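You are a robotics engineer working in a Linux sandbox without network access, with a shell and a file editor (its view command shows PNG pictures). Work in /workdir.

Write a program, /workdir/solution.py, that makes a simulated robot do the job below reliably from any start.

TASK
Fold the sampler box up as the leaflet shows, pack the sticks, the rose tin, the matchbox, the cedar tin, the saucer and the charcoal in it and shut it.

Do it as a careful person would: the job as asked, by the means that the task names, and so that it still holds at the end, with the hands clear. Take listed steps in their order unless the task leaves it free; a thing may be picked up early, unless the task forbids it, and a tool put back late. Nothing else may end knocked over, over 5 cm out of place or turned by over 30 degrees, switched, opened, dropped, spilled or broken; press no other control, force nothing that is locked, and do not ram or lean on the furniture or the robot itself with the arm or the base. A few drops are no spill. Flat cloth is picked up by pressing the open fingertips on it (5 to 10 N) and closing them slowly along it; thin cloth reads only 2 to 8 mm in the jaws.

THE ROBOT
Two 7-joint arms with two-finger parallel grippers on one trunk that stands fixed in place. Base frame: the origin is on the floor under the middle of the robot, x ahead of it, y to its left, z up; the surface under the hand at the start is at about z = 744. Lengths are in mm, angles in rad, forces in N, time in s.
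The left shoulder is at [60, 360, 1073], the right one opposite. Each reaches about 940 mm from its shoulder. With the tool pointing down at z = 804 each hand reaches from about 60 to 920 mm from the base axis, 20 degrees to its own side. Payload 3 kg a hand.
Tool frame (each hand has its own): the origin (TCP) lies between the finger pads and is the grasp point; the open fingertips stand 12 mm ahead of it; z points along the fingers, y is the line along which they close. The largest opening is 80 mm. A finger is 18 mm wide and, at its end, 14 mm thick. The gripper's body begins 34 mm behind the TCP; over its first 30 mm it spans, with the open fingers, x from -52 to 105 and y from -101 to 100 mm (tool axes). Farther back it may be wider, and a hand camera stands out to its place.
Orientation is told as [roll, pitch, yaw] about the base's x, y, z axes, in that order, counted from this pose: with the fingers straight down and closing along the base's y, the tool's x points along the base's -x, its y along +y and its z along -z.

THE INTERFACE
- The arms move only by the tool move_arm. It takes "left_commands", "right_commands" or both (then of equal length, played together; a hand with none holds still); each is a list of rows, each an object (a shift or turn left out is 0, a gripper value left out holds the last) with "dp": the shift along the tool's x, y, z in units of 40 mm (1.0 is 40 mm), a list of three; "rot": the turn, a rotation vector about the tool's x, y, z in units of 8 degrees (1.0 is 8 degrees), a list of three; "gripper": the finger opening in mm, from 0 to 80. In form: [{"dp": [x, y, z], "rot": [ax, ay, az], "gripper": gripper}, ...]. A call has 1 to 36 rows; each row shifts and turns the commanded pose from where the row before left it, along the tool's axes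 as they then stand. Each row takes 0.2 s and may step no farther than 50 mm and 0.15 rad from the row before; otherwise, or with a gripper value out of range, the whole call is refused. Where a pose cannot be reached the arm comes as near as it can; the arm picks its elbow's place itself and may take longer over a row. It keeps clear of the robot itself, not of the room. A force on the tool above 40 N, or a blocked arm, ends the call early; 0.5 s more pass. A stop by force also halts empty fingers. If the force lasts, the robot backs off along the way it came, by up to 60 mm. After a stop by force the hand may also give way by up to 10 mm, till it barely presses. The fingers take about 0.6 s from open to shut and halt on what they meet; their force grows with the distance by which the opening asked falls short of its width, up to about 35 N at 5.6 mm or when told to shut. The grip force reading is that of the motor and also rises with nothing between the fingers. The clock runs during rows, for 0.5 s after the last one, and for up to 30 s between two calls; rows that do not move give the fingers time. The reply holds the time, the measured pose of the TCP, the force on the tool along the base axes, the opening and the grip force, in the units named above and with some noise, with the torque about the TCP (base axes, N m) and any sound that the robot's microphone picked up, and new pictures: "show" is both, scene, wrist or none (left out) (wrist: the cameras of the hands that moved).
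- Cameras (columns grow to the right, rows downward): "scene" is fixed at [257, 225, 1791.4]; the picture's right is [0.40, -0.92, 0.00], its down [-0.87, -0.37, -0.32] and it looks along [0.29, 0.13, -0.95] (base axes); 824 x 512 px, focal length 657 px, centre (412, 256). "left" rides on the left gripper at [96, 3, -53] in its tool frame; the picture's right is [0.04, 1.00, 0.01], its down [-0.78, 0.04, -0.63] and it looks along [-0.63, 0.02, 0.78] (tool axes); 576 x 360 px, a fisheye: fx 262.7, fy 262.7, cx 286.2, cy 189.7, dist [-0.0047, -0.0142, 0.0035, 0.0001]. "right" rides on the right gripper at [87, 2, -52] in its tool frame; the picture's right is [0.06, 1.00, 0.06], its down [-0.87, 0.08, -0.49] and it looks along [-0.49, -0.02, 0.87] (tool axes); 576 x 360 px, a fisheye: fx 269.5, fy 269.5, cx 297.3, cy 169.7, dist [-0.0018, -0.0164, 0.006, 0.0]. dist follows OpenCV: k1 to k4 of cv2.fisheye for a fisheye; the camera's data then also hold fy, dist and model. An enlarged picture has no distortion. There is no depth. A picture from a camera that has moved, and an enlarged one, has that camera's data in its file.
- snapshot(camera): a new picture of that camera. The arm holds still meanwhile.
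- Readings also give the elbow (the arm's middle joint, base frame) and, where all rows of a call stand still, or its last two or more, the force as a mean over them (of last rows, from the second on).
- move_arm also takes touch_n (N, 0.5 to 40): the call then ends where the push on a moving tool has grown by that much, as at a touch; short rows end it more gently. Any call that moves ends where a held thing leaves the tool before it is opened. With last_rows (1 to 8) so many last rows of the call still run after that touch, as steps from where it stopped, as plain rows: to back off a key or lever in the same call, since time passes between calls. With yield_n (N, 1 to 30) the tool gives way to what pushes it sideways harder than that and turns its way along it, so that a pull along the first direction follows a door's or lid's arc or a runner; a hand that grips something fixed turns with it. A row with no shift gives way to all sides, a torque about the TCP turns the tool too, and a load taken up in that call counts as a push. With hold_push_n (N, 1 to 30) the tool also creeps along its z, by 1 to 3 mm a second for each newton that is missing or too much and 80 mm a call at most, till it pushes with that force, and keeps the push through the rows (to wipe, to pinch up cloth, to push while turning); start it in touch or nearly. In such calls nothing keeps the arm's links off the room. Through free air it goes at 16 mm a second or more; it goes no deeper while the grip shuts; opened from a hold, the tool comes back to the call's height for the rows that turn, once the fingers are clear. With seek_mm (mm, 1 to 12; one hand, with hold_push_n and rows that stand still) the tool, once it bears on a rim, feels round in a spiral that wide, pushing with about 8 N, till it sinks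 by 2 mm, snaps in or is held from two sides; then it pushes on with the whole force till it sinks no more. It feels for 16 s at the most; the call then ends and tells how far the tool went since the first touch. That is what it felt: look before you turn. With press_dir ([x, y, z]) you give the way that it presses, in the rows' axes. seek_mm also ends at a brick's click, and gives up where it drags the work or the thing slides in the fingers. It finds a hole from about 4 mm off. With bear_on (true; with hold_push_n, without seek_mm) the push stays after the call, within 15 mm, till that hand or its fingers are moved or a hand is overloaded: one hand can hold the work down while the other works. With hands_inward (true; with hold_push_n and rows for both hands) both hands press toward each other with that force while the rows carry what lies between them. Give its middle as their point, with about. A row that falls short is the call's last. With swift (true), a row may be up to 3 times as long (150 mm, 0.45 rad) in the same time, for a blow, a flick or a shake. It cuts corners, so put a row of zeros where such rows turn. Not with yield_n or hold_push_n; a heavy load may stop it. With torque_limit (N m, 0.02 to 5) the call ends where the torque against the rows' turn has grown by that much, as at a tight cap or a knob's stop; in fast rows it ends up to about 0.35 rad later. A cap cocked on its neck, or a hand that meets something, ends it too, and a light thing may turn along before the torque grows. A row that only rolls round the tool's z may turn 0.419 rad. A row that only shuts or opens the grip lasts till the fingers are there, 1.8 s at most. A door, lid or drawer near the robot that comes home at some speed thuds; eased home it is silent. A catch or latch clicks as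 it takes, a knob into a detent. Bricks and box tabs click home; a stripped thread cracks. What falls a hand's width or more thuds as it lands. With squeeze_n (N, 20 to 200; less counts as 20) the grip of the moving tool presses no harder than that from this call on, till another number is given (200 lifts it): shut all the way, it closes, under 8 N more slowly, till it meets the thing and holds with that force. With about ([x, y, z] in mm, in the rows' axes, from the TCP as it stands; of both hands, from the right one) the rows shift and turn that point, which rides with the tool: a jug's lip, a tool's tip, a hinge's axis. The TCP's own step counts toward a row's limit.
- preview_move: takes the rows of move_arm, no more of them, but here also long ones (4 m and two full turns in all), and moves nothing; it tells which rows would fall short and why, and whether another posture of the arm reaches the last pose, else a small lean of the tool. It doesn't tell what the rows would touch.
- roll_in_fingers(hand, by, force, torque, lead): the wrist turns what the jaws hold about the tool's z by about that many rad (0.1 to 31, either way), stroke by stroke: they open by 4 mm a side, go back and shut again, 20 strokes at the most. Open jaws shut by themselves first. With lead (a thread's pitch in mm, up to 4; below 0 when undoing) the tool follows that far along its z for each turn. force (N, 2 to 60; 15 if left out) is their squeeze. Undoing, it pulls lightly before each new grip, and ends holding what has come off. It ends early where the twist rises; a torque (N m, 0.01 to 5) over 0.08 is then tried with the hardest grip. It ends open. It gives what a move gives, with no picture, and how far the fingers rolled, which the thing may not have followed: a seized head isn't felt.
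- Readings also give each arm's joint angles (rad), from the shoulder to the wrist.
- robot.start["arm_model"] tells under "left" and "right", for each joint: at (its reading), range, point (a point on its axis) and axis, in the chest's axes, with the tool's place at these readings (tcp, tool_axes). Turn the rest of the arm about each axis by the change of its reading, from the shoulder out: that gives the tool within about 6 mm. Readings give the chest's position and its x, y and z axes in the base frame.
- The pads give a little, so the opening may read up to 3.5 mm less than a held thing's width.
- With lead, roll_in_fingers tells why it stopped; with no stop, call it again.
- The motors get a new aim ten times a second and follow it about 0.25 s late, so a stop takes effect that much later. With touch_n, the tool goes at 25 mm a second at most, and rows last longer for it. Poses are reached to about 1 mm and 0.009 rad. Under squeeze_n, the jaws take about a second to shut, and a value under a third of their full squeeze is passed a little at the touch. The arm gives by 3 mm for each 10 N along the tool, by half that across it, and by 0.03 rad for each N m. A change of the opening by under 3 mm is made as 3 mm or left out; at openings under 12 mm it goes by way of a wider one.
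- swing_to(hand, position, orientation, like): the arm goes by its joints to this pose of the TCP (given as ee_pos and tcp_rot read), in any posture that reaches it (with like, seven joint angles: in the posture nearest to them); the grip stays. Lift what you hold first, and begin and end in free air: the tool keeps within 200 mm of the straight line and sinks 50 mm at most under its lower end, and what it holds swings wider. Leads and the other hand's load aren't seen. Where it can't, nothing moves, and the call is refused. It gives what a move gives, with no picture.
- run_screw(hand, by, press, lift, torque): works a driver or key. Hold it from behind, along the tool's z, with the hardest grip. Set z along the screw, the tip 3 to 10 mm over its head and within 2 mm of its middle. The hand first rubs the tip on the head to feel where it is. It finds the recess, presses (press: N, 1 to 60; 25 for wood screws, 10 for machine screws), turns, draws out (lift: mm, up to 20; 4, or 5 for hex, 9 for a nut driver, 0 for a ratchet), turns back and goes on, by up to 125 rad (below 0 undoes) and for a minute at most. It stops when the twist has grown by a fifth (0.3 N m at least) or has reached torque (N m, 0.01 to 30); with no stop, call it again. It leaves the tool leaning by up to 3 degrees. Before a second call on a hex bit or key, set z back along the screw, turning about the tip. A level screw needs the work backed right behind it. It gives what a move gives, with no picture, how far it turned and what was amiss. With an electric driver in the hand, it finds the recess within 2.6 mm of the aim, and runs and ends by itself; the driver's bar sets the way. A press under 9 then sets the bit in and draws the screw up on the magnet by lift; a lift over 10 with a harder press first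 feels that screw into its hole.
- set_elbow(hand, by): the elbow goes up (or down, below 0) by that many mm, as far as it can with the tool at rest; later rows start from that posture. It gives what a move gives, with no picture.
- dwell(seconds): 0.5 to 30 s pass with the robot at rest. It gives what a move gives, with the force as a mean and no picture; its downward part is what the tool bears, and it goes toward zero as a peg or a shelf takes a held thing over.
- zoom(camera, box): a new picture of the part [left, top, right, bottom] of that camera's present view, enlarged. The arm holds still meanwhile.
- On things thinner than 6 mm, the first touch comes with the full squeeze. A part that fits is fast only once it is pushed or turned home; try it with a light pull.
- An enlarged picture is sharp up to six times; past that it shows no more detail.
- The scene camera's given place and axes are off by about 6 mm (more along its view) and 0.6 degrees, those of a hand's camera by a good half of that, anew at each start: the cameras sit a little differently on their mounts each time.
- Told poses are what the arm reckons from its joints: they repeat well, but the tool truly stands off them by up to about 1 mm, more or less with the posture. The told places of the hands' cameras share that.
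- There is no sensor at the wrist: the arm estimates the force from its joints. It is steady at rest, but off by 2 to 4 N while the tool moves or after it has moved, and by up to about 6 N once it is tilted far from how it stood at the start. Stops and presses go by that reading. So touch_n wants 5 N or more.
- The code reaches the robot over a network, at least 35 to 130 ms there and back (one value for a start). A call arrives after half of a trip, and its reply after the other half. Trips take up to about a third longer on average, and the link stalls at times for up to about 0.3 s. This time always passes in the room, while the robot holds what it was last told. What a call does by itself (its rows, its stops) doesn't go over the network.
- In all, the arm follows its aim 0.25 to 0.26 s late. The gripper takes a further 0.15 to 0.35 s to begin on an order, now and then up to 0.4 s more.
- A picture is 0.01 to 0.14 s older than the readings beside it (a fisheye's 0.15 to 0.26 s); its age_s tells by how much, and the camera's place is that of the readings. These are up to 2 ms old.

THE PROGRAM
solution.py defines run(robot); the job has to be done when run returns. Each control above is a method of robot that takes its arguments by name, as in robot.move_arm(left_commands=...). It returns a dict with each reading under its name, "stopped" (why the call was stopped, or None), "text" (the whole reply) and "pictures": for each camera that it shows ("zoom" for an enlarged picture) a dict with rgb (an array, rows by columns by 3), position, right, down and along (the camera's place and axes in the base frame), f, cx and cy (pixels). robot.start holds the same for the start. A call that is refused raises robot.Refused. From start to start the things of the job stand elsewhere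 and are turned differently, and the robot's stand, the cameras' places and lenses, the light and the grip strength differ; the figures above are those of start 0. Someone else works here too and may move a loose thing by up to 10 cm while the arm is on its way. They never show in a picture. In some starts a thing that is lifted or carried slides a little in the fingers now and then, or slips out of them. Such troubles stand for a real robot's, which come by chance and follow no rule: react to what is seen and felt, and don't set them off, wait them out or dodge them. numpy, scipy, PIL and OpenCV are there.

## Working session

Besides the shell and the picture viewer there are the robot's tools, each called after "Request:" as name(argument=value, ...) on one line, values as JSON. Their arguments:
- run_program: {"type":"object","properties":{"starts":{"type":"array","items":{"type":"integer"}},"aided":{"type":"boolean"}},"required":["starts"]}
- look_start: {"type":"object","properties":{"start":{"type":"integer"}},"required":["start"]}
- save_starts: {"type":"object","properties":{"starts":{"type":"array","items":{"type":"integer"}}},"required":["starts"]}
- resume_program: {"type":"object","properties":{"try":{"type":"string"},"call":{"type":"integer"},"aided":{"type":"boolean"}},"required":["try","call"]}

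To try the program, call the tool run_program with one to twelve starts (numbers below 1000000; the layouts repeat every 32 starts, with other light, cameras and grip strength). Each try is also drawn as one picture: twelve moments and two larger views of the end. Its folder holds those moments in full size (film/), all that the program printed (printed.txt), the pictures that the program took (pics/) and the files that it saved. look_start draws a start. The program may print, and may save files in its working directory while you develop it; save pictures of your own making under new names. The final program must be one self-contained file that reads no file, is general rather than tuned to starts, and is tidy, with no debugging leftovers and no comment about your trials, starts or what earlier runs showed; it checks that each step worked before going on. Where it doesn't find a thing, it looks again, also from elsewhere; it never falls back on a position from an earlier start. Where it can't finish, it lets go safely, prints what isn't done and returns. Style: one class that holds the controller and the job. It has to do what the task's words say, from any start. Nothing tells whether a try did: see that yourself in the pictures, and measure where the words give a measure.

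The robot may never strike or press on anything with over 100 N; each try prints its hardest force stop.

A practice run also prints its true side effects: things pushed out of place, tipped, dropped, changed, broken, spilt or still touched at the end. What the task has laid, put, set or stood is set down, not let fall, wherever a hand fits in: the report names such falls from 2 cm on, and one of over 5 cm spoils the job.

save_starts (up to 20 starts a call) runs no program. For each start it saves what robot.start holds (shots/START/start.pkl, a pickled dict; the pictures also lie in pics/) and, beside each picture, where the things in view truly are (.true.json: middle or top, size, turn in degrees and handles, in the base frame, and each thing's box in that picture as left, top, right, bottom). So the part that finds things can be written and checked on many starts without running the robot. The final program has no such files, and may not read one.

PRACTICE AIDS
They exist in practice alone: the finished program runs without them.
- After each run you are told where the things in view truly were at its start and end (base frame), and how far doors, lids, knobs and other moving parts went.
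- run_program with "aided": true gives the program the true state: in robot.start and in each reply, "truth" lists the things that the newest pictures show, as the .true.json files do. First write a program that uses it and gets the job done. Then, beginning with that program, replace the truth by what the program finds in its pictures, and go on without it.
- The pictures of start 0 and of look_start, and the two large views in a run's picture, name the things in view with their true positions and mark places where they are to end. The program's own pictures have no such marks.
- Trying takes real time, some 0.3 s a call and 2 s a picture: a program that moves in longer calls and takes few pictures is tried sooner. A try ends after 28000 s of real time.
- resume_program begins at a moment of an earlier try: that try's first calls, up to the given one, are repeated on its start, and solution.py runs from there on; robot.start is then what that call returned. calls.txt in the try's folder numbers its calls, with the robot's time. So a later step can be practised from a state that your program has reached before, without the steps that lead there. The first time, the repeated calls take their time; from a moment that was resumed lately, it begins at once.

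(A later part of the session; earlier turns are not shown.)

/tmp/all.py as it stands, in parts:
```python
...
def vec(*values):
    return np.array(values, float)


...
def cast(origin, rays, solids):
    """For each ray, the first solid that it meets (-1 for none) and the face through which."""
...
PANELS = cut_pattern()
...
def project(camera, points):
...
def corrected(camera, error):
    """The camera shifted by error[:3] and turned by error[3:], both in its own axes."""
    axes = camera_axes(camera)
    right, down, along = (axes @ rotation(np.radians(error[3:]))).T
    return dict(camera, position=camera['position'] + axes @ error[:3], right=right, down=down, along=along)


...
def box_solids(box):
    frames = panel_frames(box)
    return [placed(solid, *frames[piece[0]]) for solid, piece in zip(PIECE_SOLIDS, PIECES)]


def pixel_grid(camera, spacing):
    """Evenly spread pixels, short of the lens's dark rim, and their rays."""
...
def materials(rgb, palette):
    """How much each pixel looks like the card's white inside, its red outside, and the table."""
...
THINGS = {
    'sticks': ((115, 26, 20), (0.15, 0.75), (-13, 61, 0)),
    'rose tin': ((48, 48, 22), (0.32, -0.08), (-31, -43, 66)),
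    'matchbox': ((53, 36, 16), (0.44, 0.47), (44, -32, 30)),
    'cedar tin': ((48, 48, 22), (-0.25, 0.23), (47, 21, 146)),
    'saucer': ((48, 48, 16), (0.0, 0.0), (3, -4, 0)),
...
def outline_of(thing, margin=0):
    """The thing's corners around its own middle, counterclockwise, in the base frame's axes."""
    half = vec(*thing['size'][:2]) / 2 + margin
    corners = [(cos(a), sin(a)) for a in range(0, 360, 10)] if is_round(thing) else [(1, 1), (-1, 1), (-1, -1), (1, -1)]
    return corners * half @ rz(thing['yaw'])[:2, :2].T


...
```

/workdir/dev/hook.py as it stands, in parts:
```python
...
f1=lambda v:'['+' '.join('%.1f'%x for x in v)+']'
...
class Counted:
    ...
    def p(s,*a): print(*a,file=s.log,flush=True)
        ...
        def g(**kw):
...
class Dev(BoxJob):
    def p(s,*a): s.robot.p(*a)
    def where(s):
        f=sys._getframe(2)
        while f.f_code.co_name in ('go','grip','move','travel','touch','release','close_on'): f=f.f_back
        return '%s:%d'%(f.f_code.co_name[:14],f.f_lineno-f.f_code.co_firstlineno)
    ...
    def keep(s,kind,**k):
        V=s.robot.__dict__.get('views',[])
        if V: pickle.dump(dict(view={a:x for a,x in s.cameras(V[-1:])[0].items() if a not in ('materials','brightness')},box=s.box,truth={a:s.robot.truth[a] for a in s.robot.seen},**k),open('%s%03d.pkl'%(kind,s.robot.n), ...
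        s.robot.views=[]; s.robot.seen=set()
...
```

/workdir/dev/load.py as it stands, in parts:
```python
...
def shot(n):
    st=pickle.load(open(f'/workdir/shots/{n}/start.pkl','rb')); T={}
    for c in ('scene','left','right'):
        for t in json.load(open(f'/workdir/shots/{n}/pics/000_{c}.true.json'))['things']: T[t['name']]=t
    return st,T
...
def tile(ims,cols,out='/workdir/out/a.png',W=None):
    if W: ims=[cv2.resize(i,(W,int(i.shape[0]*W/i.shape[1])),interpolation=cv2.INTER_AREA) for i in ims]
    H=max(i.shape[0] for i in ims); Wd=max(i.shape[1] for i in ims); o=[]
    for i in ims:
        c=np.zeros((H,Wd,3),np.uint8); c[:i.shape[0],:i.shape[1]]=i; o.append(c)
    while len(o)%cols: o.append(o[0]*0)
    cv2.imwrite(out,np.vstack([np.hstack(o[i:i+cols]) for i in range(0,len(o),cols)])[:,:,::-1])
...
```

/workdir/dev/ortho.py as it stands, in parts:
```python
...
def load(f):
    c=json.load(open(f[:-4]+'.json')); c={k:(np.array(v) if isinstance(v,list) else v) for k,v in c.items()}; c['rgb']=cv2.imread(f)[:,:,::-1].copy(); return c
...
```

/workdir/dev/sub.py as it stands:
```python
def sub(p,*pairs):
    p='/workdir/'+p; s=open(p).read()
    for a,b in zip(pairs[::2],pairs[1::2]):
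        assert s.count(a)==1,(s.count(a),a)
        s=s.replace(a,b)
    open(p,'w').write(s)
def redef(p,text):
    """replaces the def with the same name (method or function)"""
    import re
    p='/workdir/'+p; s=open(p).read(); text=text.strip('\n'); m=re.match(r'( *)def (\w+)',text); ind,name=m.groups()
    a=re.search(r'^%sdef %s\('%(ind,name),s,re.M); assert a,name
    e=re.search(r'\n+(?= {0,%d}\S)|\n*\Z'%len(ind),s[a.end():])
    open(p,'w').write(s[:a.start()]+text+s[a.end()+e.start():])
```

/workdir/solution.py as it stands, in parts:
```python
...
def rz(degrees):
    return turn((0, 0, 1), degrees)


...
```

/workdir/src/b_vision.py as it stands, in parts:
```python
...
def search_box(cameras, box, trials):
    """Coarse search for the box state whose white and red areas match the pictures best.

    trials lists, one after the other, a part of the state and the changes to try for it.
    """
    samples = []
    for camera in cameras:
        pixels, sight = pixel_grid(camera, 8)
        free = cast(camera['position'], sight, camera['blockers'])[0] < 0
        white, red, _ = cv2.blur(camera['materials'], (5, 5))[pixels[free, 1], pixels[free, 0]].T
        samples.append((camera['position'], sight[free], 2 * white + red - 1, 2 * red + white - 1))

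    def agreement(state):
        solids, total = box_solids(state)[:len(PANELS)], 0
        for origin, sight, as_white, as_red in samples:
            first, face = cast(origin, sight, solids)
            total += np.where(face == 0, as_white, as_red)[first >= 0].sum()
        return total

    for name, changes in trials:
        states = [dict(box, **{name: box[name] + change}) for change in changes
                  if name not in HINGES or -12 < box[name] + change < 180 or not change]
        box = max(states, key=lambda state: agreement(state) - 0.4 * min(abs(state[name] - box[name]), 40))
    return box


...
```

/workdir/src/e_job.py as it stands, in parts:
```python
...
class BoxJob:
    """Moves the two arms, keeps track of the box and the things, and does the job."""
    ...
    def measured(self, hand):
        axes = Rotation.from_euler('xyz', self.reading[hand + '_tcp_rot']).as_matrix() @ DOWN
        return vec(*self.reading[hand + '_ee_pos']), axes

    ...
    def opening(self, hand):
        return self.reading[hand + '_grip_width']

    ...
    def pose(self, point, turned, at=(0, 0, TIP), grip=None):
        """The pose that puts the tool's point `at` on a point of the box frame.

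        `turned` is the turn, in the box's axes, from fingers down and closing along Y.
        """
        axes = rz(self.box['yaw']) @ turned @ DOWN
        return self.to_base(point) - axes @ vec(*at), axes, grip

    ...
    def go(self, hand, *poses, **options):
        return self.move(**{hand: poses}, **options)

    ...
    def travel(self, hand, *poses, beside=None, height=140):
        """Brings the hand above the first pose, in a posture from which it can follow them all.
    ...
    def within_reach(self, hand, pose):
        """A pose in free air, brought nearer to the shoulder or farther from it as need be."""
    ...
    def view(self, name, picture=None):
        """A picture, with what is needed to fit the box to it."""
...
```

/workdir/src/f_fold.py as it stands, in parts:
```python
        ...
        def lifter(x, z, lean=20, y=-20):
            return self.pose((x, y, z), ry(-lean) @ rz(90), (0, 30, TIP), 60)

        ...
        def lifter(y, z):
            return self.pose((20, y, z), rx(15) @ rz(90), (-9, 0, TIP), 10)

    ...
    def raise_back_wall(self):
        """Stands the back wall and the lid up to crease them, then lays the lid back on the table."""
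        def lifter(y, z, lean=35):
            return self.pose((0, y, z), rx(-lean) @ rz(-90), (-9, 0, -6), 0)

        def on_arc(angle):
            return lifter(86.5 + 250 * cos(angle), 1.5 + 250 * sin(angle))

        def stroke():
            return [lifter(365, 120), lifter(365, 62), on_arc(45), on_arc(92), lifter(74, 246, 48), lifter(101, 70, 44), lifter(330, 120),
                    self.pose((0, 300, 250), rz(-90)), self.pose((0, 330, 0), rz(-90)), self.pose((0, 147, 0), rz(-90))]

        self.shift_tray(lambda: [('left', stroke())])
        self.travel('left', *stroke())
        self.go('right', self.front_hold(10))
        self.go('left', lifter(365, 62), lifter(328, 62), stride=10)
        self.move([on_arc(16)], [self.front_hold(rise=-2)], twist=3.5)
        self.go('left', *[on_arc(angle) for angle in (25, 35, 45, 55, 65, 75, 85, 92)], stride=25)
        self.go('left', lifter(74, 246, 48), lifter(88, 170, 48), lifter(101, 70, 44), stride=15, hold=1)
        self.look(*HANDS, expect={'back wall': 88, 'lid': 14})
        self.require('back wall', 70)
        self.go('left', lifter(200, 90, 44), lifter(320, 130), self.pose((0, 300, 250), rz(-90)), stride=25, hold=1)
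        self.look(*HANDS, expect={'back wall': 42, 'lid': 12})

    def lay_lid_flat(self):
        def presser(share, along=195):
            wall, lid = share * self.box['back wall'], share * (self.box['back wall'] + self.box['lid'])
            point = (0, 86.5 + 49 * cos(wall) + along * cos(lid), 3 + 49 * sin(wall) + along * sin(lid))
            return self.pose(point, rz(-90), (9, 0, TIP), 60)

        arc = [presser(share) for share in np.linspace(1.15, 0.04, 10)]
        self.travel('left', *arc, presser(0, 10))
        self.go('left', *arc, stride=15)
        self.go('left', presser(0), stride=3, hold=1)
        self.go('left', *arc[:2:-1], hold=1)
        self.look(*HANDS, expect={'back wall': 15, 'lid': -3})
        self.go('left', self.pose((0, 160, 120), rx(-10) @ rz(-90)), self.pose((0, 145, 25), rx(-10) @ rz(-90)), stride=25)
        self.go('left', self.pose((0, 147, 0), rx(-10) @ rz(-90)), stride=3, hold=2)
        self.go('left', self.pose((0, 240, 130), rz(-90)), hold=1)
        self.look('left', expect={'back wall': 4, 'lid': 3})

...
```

Request:
resume_program(try="071_start21", call=193, aided=true)

```text
start 21: the program ran to its end; ended at 301 s after 24 calls; force stops 0; side effects: sampler front is still touched; sampler inner is still touched; picture: runs/073_start21/film.png
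truly, at the start (base frame, mm): sampler box middle [635.0, -20.0, 747.0], turned -4.0 degrees; sticks middle [550.0, -409.0, 756.0], turned -29.0 degrees; sampler box inside top [635.0, -18.0, 749.0], turned -4.0 degrees; rose tin middle [682.0, -443.0, 757.0], turned 38.0 degrees; matchbox middle [483.0, -472.0, 754.0], turned -109.0 degrees; cedar tin middle [712.0, -346.0, 757.0], turned 123.0 degrees; saucer middle [565.0, -300.0, 754.0], turned -157.0 degrees; charcoal middle [839.0, -440.0, 756.0], turned 105.0 degrees; sampler box left side middle [524.0, -12.0, 747.0], turned to 0.0 degrees (shut 90.0, open 0.0); sampler box left front ear middle [516.0, -124.0, 747.0], turned to -0.0 degrees (shut 90.0, open 0.0); sampler box left back ear middle [532.0, 99.0, 747.0], turned to 0.0 degrees (shut 90.0, open 0.0); sampler box front wall middle [627.0, -131.0, 747.0], turned to -0.0 degrees (shut 90.0, open 0.0); sampler box wall top middle [625.0, -158.0, 747.0], turned to -0.0 degrees (shut 90.0, open 0.0); sampler box inner wall middle [623.0, -186.0, 747.0], turned to 0.0 degrees (shut 90.0, open 0.0); sampler box back wall middle [643.0, 91.0, 747.0], turned to -0.0 degrees (shut 90.0, open 0.0); sampler box left lid wing middle [550.0, 208.0, 747.0], turned to 0.0 degrees (shut 90.0, open 0.0)
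truly, at the end (base frame, mm): sampler box middle [568.0, -7.0, 747.0], turned -10.0 degrees; sampler box inside top [568.0, -6.0, 749.0], turned -10.0 degrees; cedar tin middle [712.0, -346.0, 757.0], turned 123.0 degrees; sampler box inner wall middle [555.0, -86.0, 772.0], turned to 90.9 degrees (shut 90.0, open 0.0); sampler box front wall middle [554.0, -93.0, 772.0], turned to 89.6 degrees (shut 90.0, open 0.0); sampler box wall top middle [554.0, -89.0, 797.0], turned to 89.7 degrees (shut 90.0, open 0.0); sampler box right front ear middle [611.0, -99.0, 772.0], turned to 89.6 degrees (shut 90.0, open 0.0); sampler box lid flap middle [611.0, 246.0, 905.0], turned to 1.3 degrees (shut 90.0, open 0.0); sampler box right side middle [654.0, -22.0, 772.0], turned to 89.2 degrees (shut 90.0, open 0.0); sampler box left side middle [483.0, 7.0, 772.0], turned to 89.2 degrees (shut 90.0, open 0.0); sampler box left back ear middle [523.0, 82.0, 772.0], turned to 96.2 degrees (shut 90.0, open 0.0); sampler box right back ear middle [640.0, 62.0, 772.0], turned to 96.0 degrees (shut 90.0, open 0.0); sampler box back wall middle [586.0, 99.0, 761.0], turned to 33.3 degrees (shut 90.0, open 0.0); sampler box lid middle [599.0, 175.0, 832.0], turned to 11.9 degrees (shut 90.0, open 0.0); sampler box right lid wing middle [699.0, 161.0, 835.0], turned to 0.1 degrees (shut 90.0, open 0.0); sampler box left lid wing middle [500.0, 194.0, 835.0], turned to 0.0 degrees (shut 90.0, open 0.0)
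truly, parts that move: sampler box left side turns from 90 (shut) to 0 (open) degrees: 0 at the start, 0 to 89.2 on the way, 89.2 at the end; sampler box left front ear turns from 90 (shut) to 0 (open) degrees: -0 at the start, -0 to 90 on the way, 89.6 at the end; sampler box left back ear turns from 90 (shut) to 0 (open) degrees: 0 at the start, 0 to 96.3 on the way, 96.2 at the end; sampler box front wall turns from 90 (shut) to 0 (open) degrees: -0 at the start, -0 to 90.5 on the way, 89.6 at the end; sampler box wall top turns from 90 (shut) to 0 (open) degrees: -0 at the start, -0 to 89.7 on the way, 89.7 at the end; sampler box inner wall turns from 90 (shut) to 0 (open) degrees: 0 at the start, 0 to 90.9 on the way, 90.9 at the end; sampler box back wall turns from 90 (shut) to 0 (open) degrees: -0 at the start, -0 to 87.5 on the way, 33.3 at the end; sampler box left lid wing turns from 90 (shut) to 0 (open) degrees: 0 at the start, 0 to 0 on the way, 0 at the end
lay lid flat: the left arm has no posture for the next move
```

```bash
cd /workdir; M=1 dev/lg 1 | cut -c1-130 | head -90
```

```text
#### runs/073_start21
== raise_back_wall MARK 193 0s
    m #194 shift_tray:7 r[-0 -83 26] F[0 1 1] w9.6 c171
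    m #195 shift_tray:9 r[0 -83 26] F[1 1 0] w9.6 c171
    m #196 shift_tray:10 r[1 -83 26] F[-2 -3 13] w9.6 c171
  L #198 shift_tray:11 0.94 mv[1 0 -0] err[-0.1 -0.5 -0.6] y0.6 FW=89 WT=91 IW=91 NS=88 NFE=90 NBE=95 FS=89 FFE=90 FBE=97
    m #199 raise_back_wal:13 l[44 120 129] F[1 -2 -2] w0.0 r[0 -83 26] F[-2 -3 13] w9.6 c175
    m #200 travel l[1 362 130] F[3 -1 -1] w0.0 [-1.3 1.2 1.3 2.0 -0.6 1.0 -1.5] [216 627 1177]
    m #201 raise_back_wal:14 r[0 -88 26] F[1 1 1] w9.6 c436
    m #202 raise_back_wal:15 l[1 328 43] F[3 9 -1] w0.0 r[1 -90 26] F[2 -7 3] w9.6 c374
    m #203 raise_back_wal:16 l[0 325 51] F[0 4 0] w0.0 r[1 -85 26] F[1 -7 4] w9.6 c362
    m #204 raise_back_wal:17 l[0 75 231] F[2 2 -0] w0.0 c176
    m #205 raise_back_wal:18 l[0 96 51] F[1 -0 0] w0.0 c197
  L #207 raise_back_wal:19 0.96 mv[1 0 -0] err[-0.2 -0.7 -0.6] y-0.1 BW=88 lid=16
    m #208 raise_back_wal:21 l[-0 301 250] F[0 1 -0] w0.0 c304
  L #210 raise_back_wal:22 0.35 mv[-1 -10 0] err[0.3 10.4 -0.6] y-0.4 BW=126(33) lid=12?
== lay_lid_flat MARK 211 53s
!! SETBACK the left arm has no posture for the next move [('lay_lid_flat', 1389), ('travel', 1808), ('travel', 915)]
  L #214 setback  err[0.3 10.4 -0.6] y-0.4 lid=12
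!! FAIL RuntimeError('dev stop') [('attempt', 1755), ('let_go', 1852)]
  ! q left [-1.18, 0.628, 1.459, 2.047, -0.702, 1.127, -1.138]
  ! q right [-0.394, 0.838, 0.873, 2.072, -1.012, 0.735, -1.827]
  L #217 fail  err[0.3 10.4 -0.6] y-0.4
lay lid flat: the left arm has no posture for the next move
```

```bash
cd /workdir; dev/fits - 2 576 207 210
```

```text
(no output)
```

View /workdir/out/a.png

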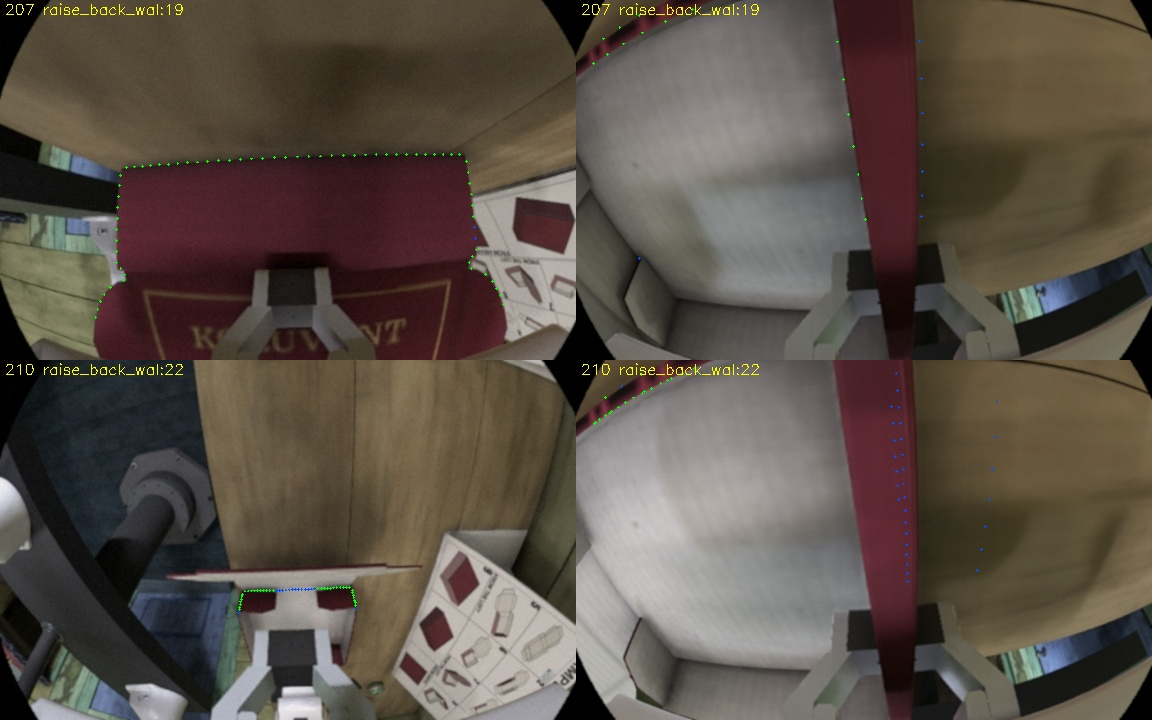

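```bash
cd /workdir; cat dev/t_look.py; dev/py <<'E'
from load import *
L=pickle.load(open('../runs/073_start21/look210.pkl','rb')); b,k=L['before']; b=dict(b,**k['expect'])
V=[dict(v,materials=materials(v['rgb'],v['palette'])) for v in L['views']]; print([np.round(v['palette'],2).tolist() for v in V])
C=[corrected(v,L['errors'][v['name']]) for v in V]
for c in C:
    pixels, sight = pixel_grid(c, 8); free = cast(c['position'], sight, c['blockers'])[0] < 0
    white, red, _ = cv2.blur(c['materials'], (5, 5))[pixels[free, 1], pixels[free, 0]].T; o=[]
    for a in range(6,140,12):
        first,face=cast(c['position'],sight[free],box_solids(dict(b,**{'back wall':a}))[:len(PANELS)]); o.append(round(np.where(face==0,2*white+red-1,2*red+white-1)[first>=0].sum()))
    print(o)
tile([np.uint8(np.clip(v['materials'][...,[1,2,0]],0,1)*255) for v in V],2)
E
```

```text
# replays saved looks: args = run globs ; env P=1 perturbs the pose
from load import *
exec(open('/workdir/dev/hook.py').read().split('class Counted')[0])
def one(f):
    L=pickle.load(open(f,'rb'))
    if not L['before'] or len(L['views'])>2: return None
    b,k=L['before']; b=dict(flat_box(0,0,0,0),**b); ex=k.get('expect') or {}; b.update(ex)
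    V=[dict(v,materials=materials(v['rgb'],v['palette']),brightness=v['rgb'][...,1:].mean(2,dtype=np.float32)) for v in L['views']]
    C=[corrected(v,L['errors'][v['name']]) for v in V]; t0=time.time()
    tr=[(n,range(-180,180,12)) for n in HINGES if n in ex]
    if os.environ.get('P'):
        r=np.random.default_rng(len(f)+int(f[-7:-4])); b['x']+=r.uniform(-70,70); b['y']+=r.uniform(-70,70); b['yaw']+=r.uniform(-15,15)
        tr=[(n,s*u*np.arange(-3,4)) for s in (30,15,8,8,4) for n,u in (('x',1),('y',1),('yaw',.3))]+tr
    b=search_box(C,b,tr); t1=time.time()
    b,_,share=fit_box(V,b,dict(x=8,y=8,yaw=4,**{n:15 if n in ex else 2 for n in HINGES}),L['errors'])
    T=L['truth']; o=[]
    if 'sampler box' in T: t=T['sampler box']; o.append('err%s y%.0f'%(f0(vec(*t['centre'])[:2]-(b['x'],b['y'])),t['yaw']-b['yaw']))
    for n in ex:
        t=T.get('sampler box '+TN.get(n,n),{}).get('now'); o.append('%s=%.0f'%(SH[n],b[n])+('?' if t is None else '' if abs(t-b[n])<3 else '(%.0f)'%t))
    return '%s %s %.1f+%.1fs %.2f '%(f.split('/')[-2],f[-7:-4],t1-t0,time.time()-t1,share)+' '.join(o)
if __name__=='__main__':
    from multiprocessing import Pool
    for l in Pool(2).imap(one,[f for a in sys.argv[1:] for f in sorted(glob.glob('/workdir/runs/'+a+('' if 'look' in a else '/look*')+'.pkl'))]):
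        if l: print(l,flush=True)
[[[0.019999999552965164, 0.029999999329447746], [0.14000000059604645, 0.27000001072883606]], [[0.029999999329447746, 0.009999999776482582], [0.14000000059604645, 0.3400000035762787]]]
[-232, -160, -9, -19, -27, -17, -2, 5, 12, 13, 14, 14]
[1317, 1317, 1317, 1317, 1317, 1317, 1317, 1317, 1317, 1318, 1319, 1319]
```

View /workdir/out/a.png

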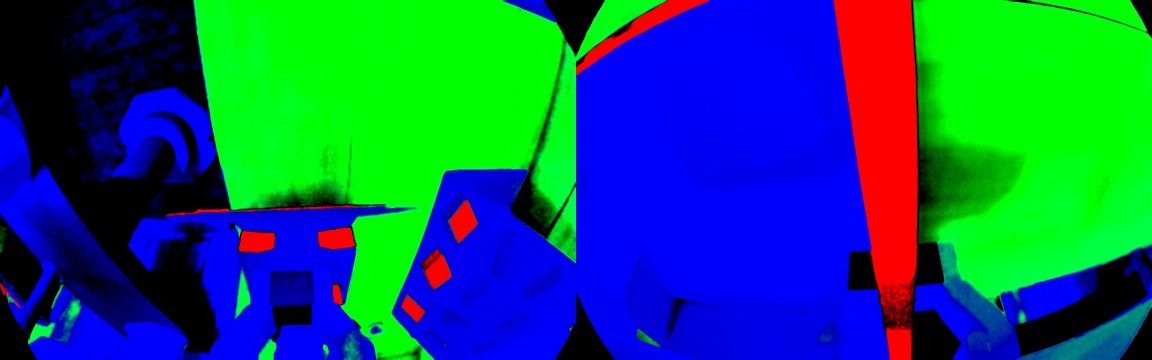

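```bash
cd /workdir; dev/py <<'E'
from sub import *
F='src/f_fold.py'; E='src/e_job.py'; B='src/b_vision.py'
sub(F,"self.pose((0, 300, 250), rz(-90)), self.pose((0, 330, 0)","self.pose((0, 330, 0)",
"""lifter(320, 130), self.pose((0, 300, 250), rz(-90)), stride=25, hold=1)""","""lifter(320, 130), self.pose((0, 300, 250), rz(-90)), stride=25)
        self.go('left', self.within_reach('left', self.pose((-30, 200, 270), rz(-20), grip=80)), hold=2)""",
"expect={'back wall': 42, 'lid': 12}","expect={'back wall': 36, 'lid': 12}",
"self.travel('left', *arc, presser(0, 10))","self.travel('left', *arc, presser(0, 10), height=250)")
sub(B,"0.4 * min(abs(state[name] - box[name]), 40)","0.5 * min(abs(state[name] - box[name]), 70)")
E
sed -i 's/^\[ -n "$STOP" \]/[ -n "$MF" ] \&\& echo "MAXFAIL=$MF" >> solution.py\n[ -n "$STOP" ]/' dev/build
MF=0 dev/build 071_start21 193
```

```text
(no output)
```

Request:
resume_program(try="071_start21", call=193, aided=true)

```text
start 21: the program ran to its end; ended at 442 s after 133 calls; force stops 0; side effects: sampler sticks is still touched; picture: runs/074_start21/film.png
truly, at the start (base frame, mm): sampler box middle [635.0, -20.0, 747.0], turned -4.0 degrees; sticks middle [550.0, -409.0, 756.0], turned -29.0 degrees; sampler box inside top [635.0, -18.0, 749.0], turned -4.0 degrees; rose tin middle [682.0, -443.0, 757.0], turned 38.0 degrees; matchbox middle [483.0, -472.0, 754.0], turned -109.0 degrees; cedar tin middle [712.0, -346.0, 757.0], turned 123.0 degrees; saucer middle [565.0, -300.0, 754.0], turned -157.0 degrees; charcoal middle [839.0, -440.0, 756.0], turned 105.0 degrees; sampler box left side middle [524.0, -12.0, 747.0], turned to 0.0 degrees (shut 90.0, open 0.0); sampler box left front ear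 middle [516.0, -124.0, 747.0], turned to -0.0 degrees (shut 90.0, open 0.0); sampler box left back ear middle [532.0, 99.0, 747.0], turned to 0.0 degrees (shut 90.0, open 0.0); sampler box front wall middle [627.0, -131.0, 747.0], turned to -0.0 degrees (shut 90.0, open 0.0); sampler box wall top middle [625.0, -158.0, 747.0], turned to -0.0 degrees (shut 90.0, open 0.0); sampler box inner wall middle [623.0, -186.0, 747.0], turned to 0.0 degrees (shut 90.0, open 0.0); sampler box back wall middle [643.0, 91.0, 747.0], turned to -0.0 degrees (shut 90.0, open 0.0); sampler box left lid wing middle [550.0, 208.0, 747.0], turned to 0.0 degrees (shut 90.0, open 0.0)
truly, at the end (base frame, mm): sampler box middle [566.0, -7.0, 747.0], turned -10.0 degrees; sticks middle [567.0, 56.0, 759.0], turned -10.0 degrees; sampler box inside top [566.0, -5.0, 749.0], turned -10.0 degrees; rose tin middle [682.0, -443.0, 757.0], turned 38.0 degrees; cedar tin middle [712.0, -346.0, 757.0], turned 123.0 degrees; saucer middle [565.0, -300.0, 754.0], turned -157.0 degrees; charcoal middle [839.0, -440.0, 756.0], turned 105.0 degrees; sampler box left back ear middle [521.0, 82.0, 772.0], turned to 96.2 degrees (shut 90.0, open 0.0); sampler box back wall middle [585.0, 103.0, 748.0], turned to 0.5 degrees (shut 90.0, open 0.0); sampler box right back ear middle [638.0, 62.0, 772.0], turned to 96.0 degrees (shut 90.0, open 0.0); sampler box left side middle [480.0, 8.0, 772.0], turned to 89.2 degrees (shut 90.0, open 0.0); sampler box right side middle [651.0, -22.0, 772.0], turned to 89.2 degrees (shut 90.0, open 0.0); sampler box inner wall middle [552.0, -85.0, 772.0], turned to 90.3 degrees (shut 90.0, open 0.0); sampler box wall top middle [552.0, -89.0, 797.0], turned to 88.9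 degrees (shut 90.0, open 0.0); sampler box front wall middle [551.0, -92.0, 772.0], turned to 89.4 degrees (shut 90.0, open 0.0); sampler box lid middle [603.0, 207.0, 754.0], turned to 3.4 degrees (shut 90.0, open 0.0)
truly, parts that move: sampler box left side turns from 90 (shut) to 0 (open) degrees: 0 at the start, 0 to 89.2 on the way, 89.2 at the end; sampler box left front ear turns from 90 (shut) to 0 (open) degrees: -0 at the start, -0 to 90 on the way, 89.7 at the end; sampler box left back ear turns from 90 (shut) to 0 (open) degrees: 0 at the start, 0 to 96.3 on the way, 96.2 at the end; sampler box front wall turns from 90 (shut) to 0 (open) degrees: -0 at the start, -0 to 90.4 on the way, 89.4 at the end; sampler box wall top turns from 90 (shut) to 0 (open) degrees: -0 at the start, -0 to 89.8 on the way, 88.9 at the end; sampler box inner wall turns from 90 (shut) to 0 (open) degrees: 0 at the start, 0 to 90.9 on the way, 90.3 at the end; sampler box back wall turns from 90 (shut) to 0 (open) degrees: -0 at the start, -0 to 86.9 on the way, 0.5 at the end; sampler box left lid wing turns from 90 (shut) to 0 (open) degrees: 0 at the start, 0 to 172 on the way, 91.5 at the end
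pack things: the sticks does not come down in its place
```

```bash
cd /workdir; M=1 FROM="L #207" dev/lg 1 | sed 's/ r\[.*F\(\[[^]]*\]\) w9.[0-9]/ rF\1/' | cut -c1-130 | head -120
```

```text
#### runs/074_start21
  L #207 raise_back_wal:19 0.96 mv[1 0 -0] err[0.5 -0.5 -0.6] y-0.1 BW=87 lid=14
    m #208 raise_back_wal:21 l[-0 301 250] F[0 -0 -2] w0.0 c305
    m #209 raise_back_wal:22 l[-30 201 270] F[0 0 2] w80.0 c215
  L #211 raise_back_wal:23 0.93 mv[-1 0 0] err[1.2 0.0 -0.6] y-0.3 BW=34 lid=10?
== lay_lid_flat MARK 212 44s
    m #213 travel l[0 239 238] F[0 0 -0] w80.0 [-1.1 1.0 1.6 2.0 -1.0 1.3 -0.8] [258 553 1247]
    m #214 lay_lid_flat:8 l[-0 321 10] F[0 -1 0] w59.8 c282
    m #215 lay_lid_flat:9 l[-0 322 3] F[0 -0 1] w59.8 c280
    m #216 lay_lid_flat:10 l[-0 282 136] F[1 0 -2] w59.8 c281
  L #218 lay_lid_flat:11 0.94 mv[-0 1 -0] err[1.4 -0.7 -0.6] y-0.2 BW=2? lid=3
    m #219 lay_lid_flat:12 l[0 145 25] F[-0 -1 -1] w59.8 c189
    m #220 lay_lid_flat:13 l[-0 147 4] F[-1 1 11] w59.8 c180
    m #221 lay_lid_flat:14 l[-0 240 131] F[0 -1 1] w59.8 c250
  L #222 lay_lid_flat:15 0.91 mv[0 -1 0] err[1.2 -0.1 -0.6] y-0.2 FBE=94?
== fold_far_wing MARK 223 71s
    m #224 shift_tray:7 rF[1 0 0] c250
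    m #225 shift_tray:9 rF[1 0 1] c251
    m #226 shift_tray:10 rF[-2 -3 13] c250
  L #228 shift_tray:11 0.90 mv[-0 1 -0] err[0.6 -1.0 -0.6] y0.3
    m #229 travel l[82 228 110] F[-0 -0 0] w59.8 [-0.8 1.1 1.3 1.8 -1.2 1.2 -0.9] [330 506 1184]
    m #230 stand_up:22 l[97 228 90] F[2 -1 1] w79.7 rF[1 -0 1] c220
    m #231 stand_up:23 l[96 228 22] F[2 -1 3] w79.7 c191
    m #232 stand_up:24 l[68 228 23] F[4 -1 0] w79.7 c191
    m #233 stand_up:25 rF[-4 -3 19] c187
    m #234 stand_up:26 l[69 230 8] F[5 5 5] w79.4 rF[-4 -4 19] c198
  L #235 stand_up:27 1.00 mv[1 0 0] err[-0.7 -0.5 0.4] y0.0 BW=-0 lid=0 FWg=53
    m #236 stand_up:30 l[62 230 14] F[5 4 6] w67.8 rF[-4 -3 19] c214
    m #237 stand_up:30 l[55 229 18] F[3 4 10] w58.2 rF[-3 -3 18] c234
    m #238 stand_up:30 l[50 229 17] F[5 2 10] w46.1 rF[-3 -4 19] c244
    m #239 stand_up:30 l[46 228 16] F[5 3 8] w35.8 rF[-3 -4 18] c246
    m #240 stand_up:32 l[41 227 6] F[-2 1 17] w34.9 rF[-3 -2 18] c195
  L #241 stand_up:33 0.94 mv[-1 -0 0] err[0.1 -0.4 0.4] y-0.1 FWg=173
    m #242 stand_up:34 l[54 228 120] F[1 -0 -1] w35.8 rF[-3 -3 18] c217
  L #243 stand_up:38 0.93 mv[-0 0 0] err[0.6 -0.7 -0.6] y-0.1 lid=2 FWg=92
== fold_near_wing MARK 244 108s
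    m #245 shift_tray:7 rF[0 -0 1] c218
    m #246 shift_tray:9 rF[0 1 1] c218
    m #247 shift_tray:10 rF[0 0 10] c219
  L #249 shift_tray:11 0.92 mv[0 1 -0] err[0.9 -1.3 -0.6] y0.3
    m #250 travel l[-82 228 110] F[2 -0 -0] w35.8 [-1.2 1.0 1.4 2.4 -1.2 1.1 -0.7] [242 579 1233]
    m #251 stand_up:22 l[-97 228 90] F[0 1 -1] w80.0 rF[-1 1 -1] c297
    m #252 stand_up:23 l[-96 228 22] F[-0 0 -0] w80.0 c305
    m #253 stand_up:24 l[-68 229 23] F[-3 -1 -1] w80.0 c299
    m #254 stand_up:25 rF[-4 -4 18] c275
    m #255 stand_up:26 l[-68 230 8] F[-5 7 10] w79.4 rF[-1 -2 17] c244
  L #256 stand_up:27 1.00 mv[-0 -0 -1] err[2.0 -0.1 0.4] y0.9 lid=-0 NWg=51
    m #257 stand_up:30 l[-61 230 13] F[-5 5 10] w68.8 rF[0 -3 17] c227
    m #258 stand_up:30 l[-54 230 17] F[-5 7 12] w58.2 rF[0 -3 17] c212
    m #259 stand_up:30 l[-48 229 17] F[-3 4 10] w45.8 rF[0 -3 17] c205
    m #260 stand_up:30 l[-44 229 15] F[-2 4 14] w36.5 rF[0 -2 16] c202
    m #261 stand_up:32 l[-39 228 6] F[-3 3 16] w37.1 rF[1 -3 16] c244
  L #262 stand_up:33 0.99 mv[2 -1 -0] err[0.8 -0.4 0.4] y0.3 NWg=173
    m #263 stand_up:34 l[-55 228 121] F[1 0 -2] w36.5 rF[0 -2 16] c265
  L #264 stand_up:38 0.84 mv[0 0 -0] err[1.4 0.3 -0.6] y0.5 lid=4 NWg=92
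== fold_flap MARK 265 144s
    m #266 shift_tray:7 rF[1 2 0] c265
    m #267 shift_tray:9 rF[1 0 -1] c266
    m #268 shift_tray:10 rF[-0 -1 8] c266
  L #270 shift_tray:11 0.83 mv[-1 0 -0] err[0.9 0.3 -0.6] y0.6 NBE=98?
    m #271 travel l[-1 299 110] F[1 -2 -1] w36.5 [-1.0 0.8 1.2 2.1 -1.0 0.9 0.6] [261 531 1266]
    m #272 stand_up:22 l[0 314 90] F[1 -1 -1] w80.0 rF[1 1 0] c333
    m #273 stand_up:23 l[0 313 22] F[-0 -0 -0] w80.0 c314
    m #274 stand_up:24 l[0 286 22] F[0 1 -1] w80.0 c295
    m #275 stand_up:25 rF[-3 -4 17] c289
    m #276 stand_up:26 l[0 287 8] F[-4 4 10] w79.4 rF[-1 -2 17] c238
  L #277 stand_up:27 0.88 mv[2 1 -0] err[-0.9 -0.5 0.4] y-0.2 lid=-1 flap=52
    m #278 stand_up:30 l[-1 280 12] F[-5 3 8] w67.8 rF[-1 -4 17] c222
    m #279 stand_up:30 l[-0 273 15] F[-5 2 11] w55.4 rF[-1 -3 16] c202
    m #280 stand_up:30 l[-0 269 17] F[-3 3 10] w47.7 rF[-1 -3 17] c189
  L #281 stand_up:36 0.69 mv[1 5 -0] err[-1.4 -5.4 0.4] y-0.1 flap=117(112)
    m #282 stand_up:37 l[-0 286 120] F[-0 -0 -2] w79.7 rF[-2 -4 17] c271
  L #283 stand_up:38 0.86 mv[-2 -5 -1] err[0.9 0.0 -0.6] y0.5 lid=4 flap=56 NS=91
== set_for_packing MARK 284 177s
    m #285 shift_tray:7 rF[0 0 0] c271
    m #286 shift_tray:9 rF[-0 -0 1] c272
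    m #287 shift_tray:10 rF[-2 -2 11] c273
  L #289 shift_tray:11 0.85 mv[-1 1 -0] err[0.8 -0.8 -0.6] y0.5
    m #290 set_for_packin:2 rF[0 -0 0] c272
    m #291 set_for_packin:3 r[-1 -82 26] F[1 0 1] w34.6 c271
    m #292 set_for_packin:4 r[-1 -83 116] F[1 1 -1] w34.6 c248
  L #294 set_for_packin:5 0.89 mv[-1 1 -0] err[1.4 -0.9 -0.6] y-0.1
== pack_things MARK 295 188s
    m #296 park:3 l[4 292 128] F[1 -1 -2] w79.7 c253
    m #297 travel l[-276 506 238] F[1 0 1] w79.7 [-2.5 1.0 2.0 2.7 -0.9 1.2 0.2] [-94 567 1274]
    m #298 spot_things:8 r[0 -84 128] F[0 1 -0] w34.6 c506
    m #299 travel r[172 -401 278] F[1 0 -0] w34.6 [-1.0 0.4 1.0 1.9 -0.3 1.1 0.3] [201 -452 1353]
    m #300 spot_things:9 r[172 -401 278] F[1 0 -0] w80.0 c772
    m #302 travel r[42 -373 278] F[1 -0 0] w80.0 [-2.0 0.3 2.1 2.3 -0.4 1.0 -1.2] [93 -457 1383]
    m #303 spot_things:9 r[42 -373 278] F[1 0 0] w80.0 c708
    m #305 travel r[212 -401 278] F[-1 0 0] w80.0 [-0.7 0.4 0.7 1.7 -0.3 1.1 -2.4] [235 -443 1336]
    m #306 spot_things:9 r[212 -401 278] F[-1 1 0] w80.0 c757
  S #307 sti[0.9 -1.4 -0.1]y0 ros[1.5 -2.2 -0.1] mat[1.2 -0.5 -0.1]y0 ced[1.7 -1.4 -0.1] sau[0.9 -2.6 -0.1] cha[1.3 -1.1 -0.1]y-0
    m #308 travel r[53 -398 98] F[3 1 1] w80.0 [-0.8 0.3 0.7 2.4 -0.4 0.5 -2.5] [202 -436 1357]
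    m #309 reach_for:21 r[54 -398 96] F[2 1 2] w49.9 c725
  A #310 r sti[0.4 -0.8 -0.1]y0 mv1
    m #311 carry:14 r[54 -398 30] F[1 1 2] w49.9 c744
    m #312 carry:15 r[54 -399 6] F[1 0 1] w49.9 c751
    m #313 carry:17 r[54 -399 6] F[-0 0 4] w25.0 c751
    m #314 carry:19 r[54 -398 40] F[1 1 -0] w25.0 c741
  H #315 [-2.2 0.8 -5.3] sti[3.2 -2.0 5.4]y-1 w25.0
    m #316 carry:21 r[-13 62 75] F[0 1 0] w25.0 c367
  H #317 [-2.3 -0.0 -9.2] sti[3.6 -0.7 5.0]y-0 w25.0
    m #318 carry:25 r[-10 62 44] F[0 1 0] w25.0 c371
    m #319 carry:26 r[-10 61 21] F[0 1 2] w25.0 c375
    m #320 carry:26 r[-10 62 13] F[-1 0 5] w25.0 c378
!! SETBACK the sticks does not come down in its place [('pack_things', 1660), ('pack', 1856), ('pack', 1650)]
  L #323 setback  err[1.4 -0.9 -0.6] y-0.1
!! FAIL RuntimeError('dev stop') [('attempt', 1756), ('let_go', 1853)]
  ! q left [-2.499, 1.002, 2.025, 2.667, -0.916, 1.251, 0.19]
  ! q right [0.157, 0.89, 0.581, 1.726, -0.691, 0.74, -1.871]
  L #326 fail  err[1.4 -0.9 -0.6] y-0.1
pack things: the sticks does not come down in its place
```

```bash
cd /workdir; cat > dev/th.py <<'E'
from load import *
def drawthing(im,cam,t,col,k=1):
    c=np.c_[outline_of(t),np.zeros(len(outline_of(t)))]
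    for z in (0,t['size'][2]):
        P=np.concatenate([np.linspace(a,b,8 if len(c)==4 else 2) for a,b in zip(c,np.roll(c,-1,0))])+t['foot']+(0,0,z)
        cv2.polylines(im,[np.int32(((project(cam,P)+.5)*k-.5)*16)],True,col,1,cv2.LINE_AA,4)
def truething(L,n):
    T=L['truth'][n]; return dict(name=n,size=THINGS[n][0],yaw=T['yaw'],foot=vec(*T['centre'])-(0,0,THINGS[n][0][2]/2))
E
dev/py <<'E'
from th import *
ims=[]
for f in ('at310','held315','held317','spot307'):
    L=pickle.load(open(f'../runs/074_start21/{f}.pkl','rb')); c=L['view']; im=cv2.resize(c['rgb'],None,fx=1.4,fy=1.4,interpolation=cv2.INTER_CUBIC)
    drawthing(im,c,truething(L,'sticks'),(0,255,0),1.4); ims.append(im)
print(L['truth']['sticks'])
tile(ims,2)
for n in range(0,32,3):
    T=shot(n)[1]; print(n,[T[k]['size'] for k in THINGS])
E
```

```text
{'name': 'sticks', 'centre': [550.0, -409.0, 756.0], 'size': [115.0, 26.0, 20.0], 'yaw': -29.0, 'tilt': 0, 'foot_top_z': [746.0, 766.0]}
0 [[115.0, 26.0, 20.0], [48.0, 48.0, 22.0], [53.0, 36.0, 16.0], [48.0, 48.0, 22.0], [48.0, 48.0, 16.0], [52.0, 34.0, 20.0]]
3 [[115.0, 26.0, 20.0], [48.0, 48.0, 22.0], [53.0, 36.0, 16.0], [48.0, 48.0, 22.0], [48.0, 48.0, 16.0], [52.0, 34.0, 20.0]]
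6 [[115.0, 26.0, 20.0], [48.0, 48.0, 22.0], [53.0, 36.0, 16.0], [48.0, 48.0, 22.0], [48.0, 48.0, 16.0], [52.0, 34.0, 20.0]]
9 [[115.0, 26.0, 20.0], [48.0, 48.0, 22.0], [53.0, 36.0, 16.0], [48.0, 48.0, 22.0], [48.0, 48.0, 16.0], [52.0, 34.0, 20.0]]
12 [[115.0, 26.0, 20.0], [48.0, 48.0, 22.0], [53.0, 36.0, 16.0], [48.0, 48.0, 22.0], [48.0, 48.0, 16.0], [52.0, 34.0, 20.0]]
15 [[115.0, 26.0, 20.0], [48.0, 48.0, 22.0], [53.0, 36.0, 16.0], [48.0, 48.0, 22.0], [48.0, 48.0, 16.0], [52.0, 34.0, 20.0]]
18 [[115.0, 26.0, 20.0], [48.0, 48.0, 22.0], [53.0, 36.0, 16.0], [48.0, 48.0, 22.0], [48.0, 48.0, 16.0], [52.0, 34.0, 20.0]]
21 [[115.0, 26.0, 20.0], [48.0, 48.0, 22.0], [53.0, 36.0, 16.0], [48.0, 48.0, 22.0], [48.0, 48.0, 16.0], [52.0, 34.0, 20.0]]
24 [[115.0, 26.0, 20.0], [48.0, 48.0, 22.0], [53.0, 36.0, 16.0], [48.0, 48.0, 22.0], [48.0, 48.0, 16.0], [52.0, 34.0, 20.0]]
27 [[115.0, 26.0, 20.0], [48.0, 48.0, 22.0], [53.0, 36.0, 16.0], [48.0, 48.0, 22.0], [48.0, 48.0, 16.0], [52.0, 34.0, 20.0]]
30 [[115.0, 26.0, 20.0], [48.0, 48.0, 22.0], [53.0, 36.0, 16.0], [48.0, 48.0, 22.0], [48.0, 48.0, 16.0], [52.0, 34.0, 20.0]]
```

View /workdir/out/a.png

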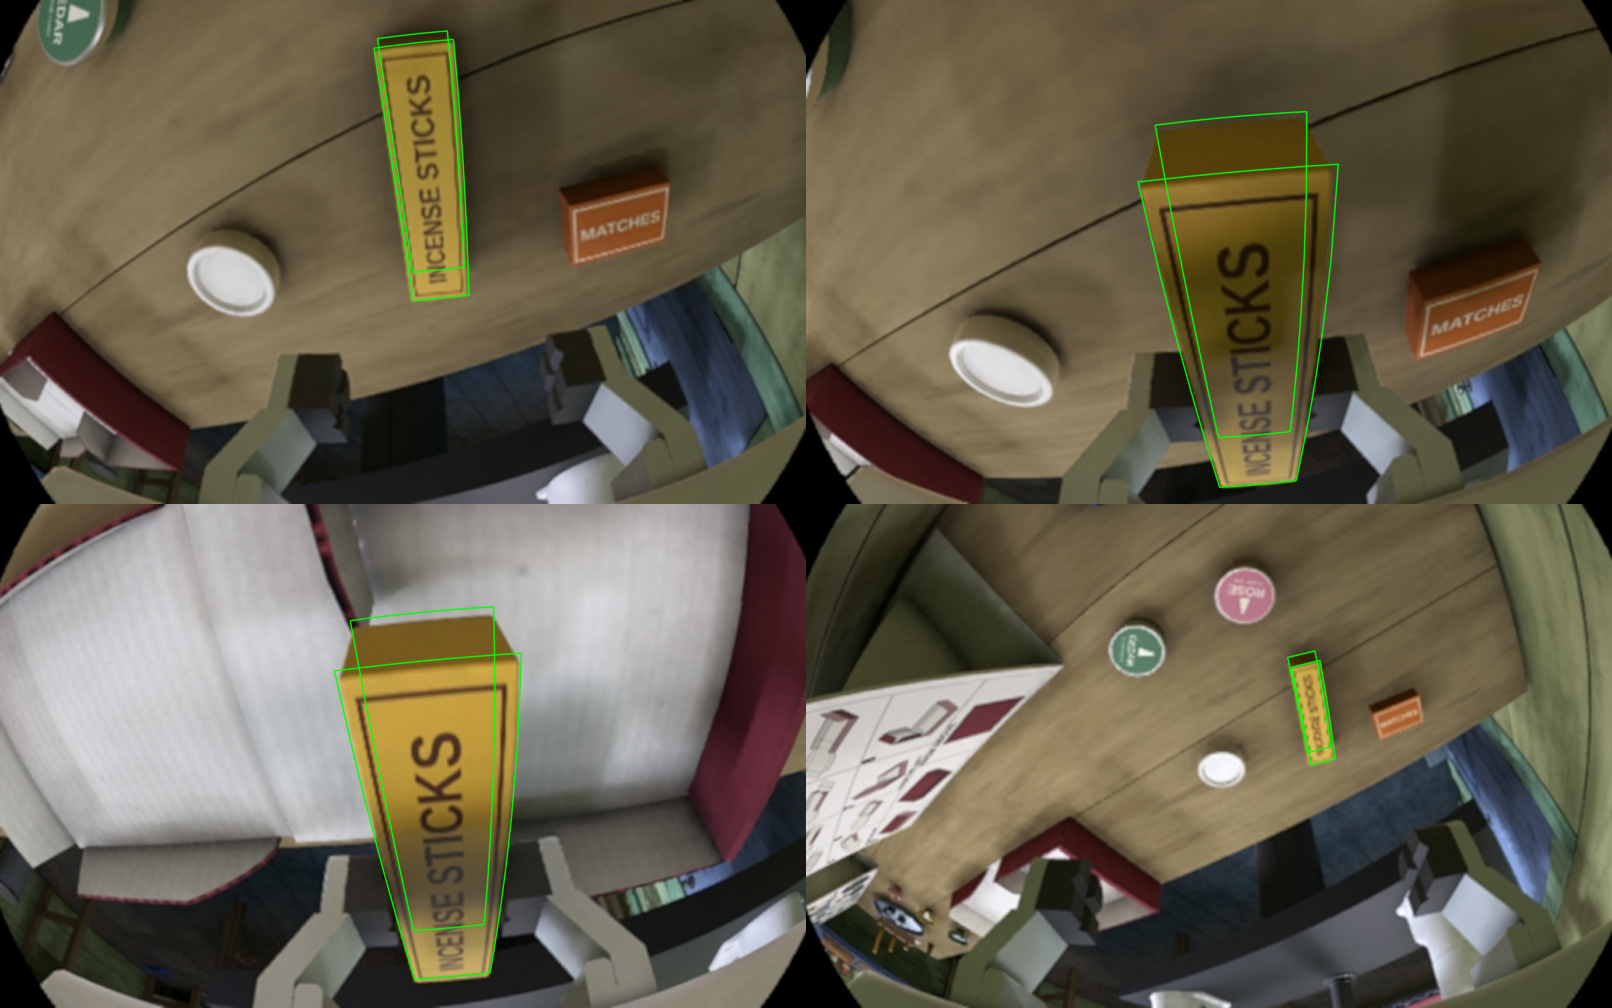

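```bash
cd /workdir; cat > dev/x.py <<'E'

def offset_in_hand(s,h,t,g):
    s.robot.seen=set(); s.view(h); held=dict(t,foot=t['foot']+s.measured(h)[0]-g[0]); T=s.robot.truth[t['name']]
    o=vec(*T['centre'])-(0,0,t['size'][2]/2)-held['foot']
    s.p('  H #%d'%s.robot.n,t['name'],f1(s.measured(h)[1].T@o),'tilt',T['tilt'],'w%.1f'%s.opening(h)); s.keep('held',thing=held,pose=s.measured(h)); return o
Dev.offset_in_hand=offset_in_hand
def close_on(s,h,name,*a,**k):
    BoxJob.close_on(s,h,name,*a,**k)
    if name in THINGS: s.robot.seen=set(); s.view(h); s.keep('took',thing=s.things[name],pose=s.measured(h))
Dev.close_on=close_on
E
X=dev/x.py MF=1 dev/build 074_start21 295
```

```text
(no output)
```

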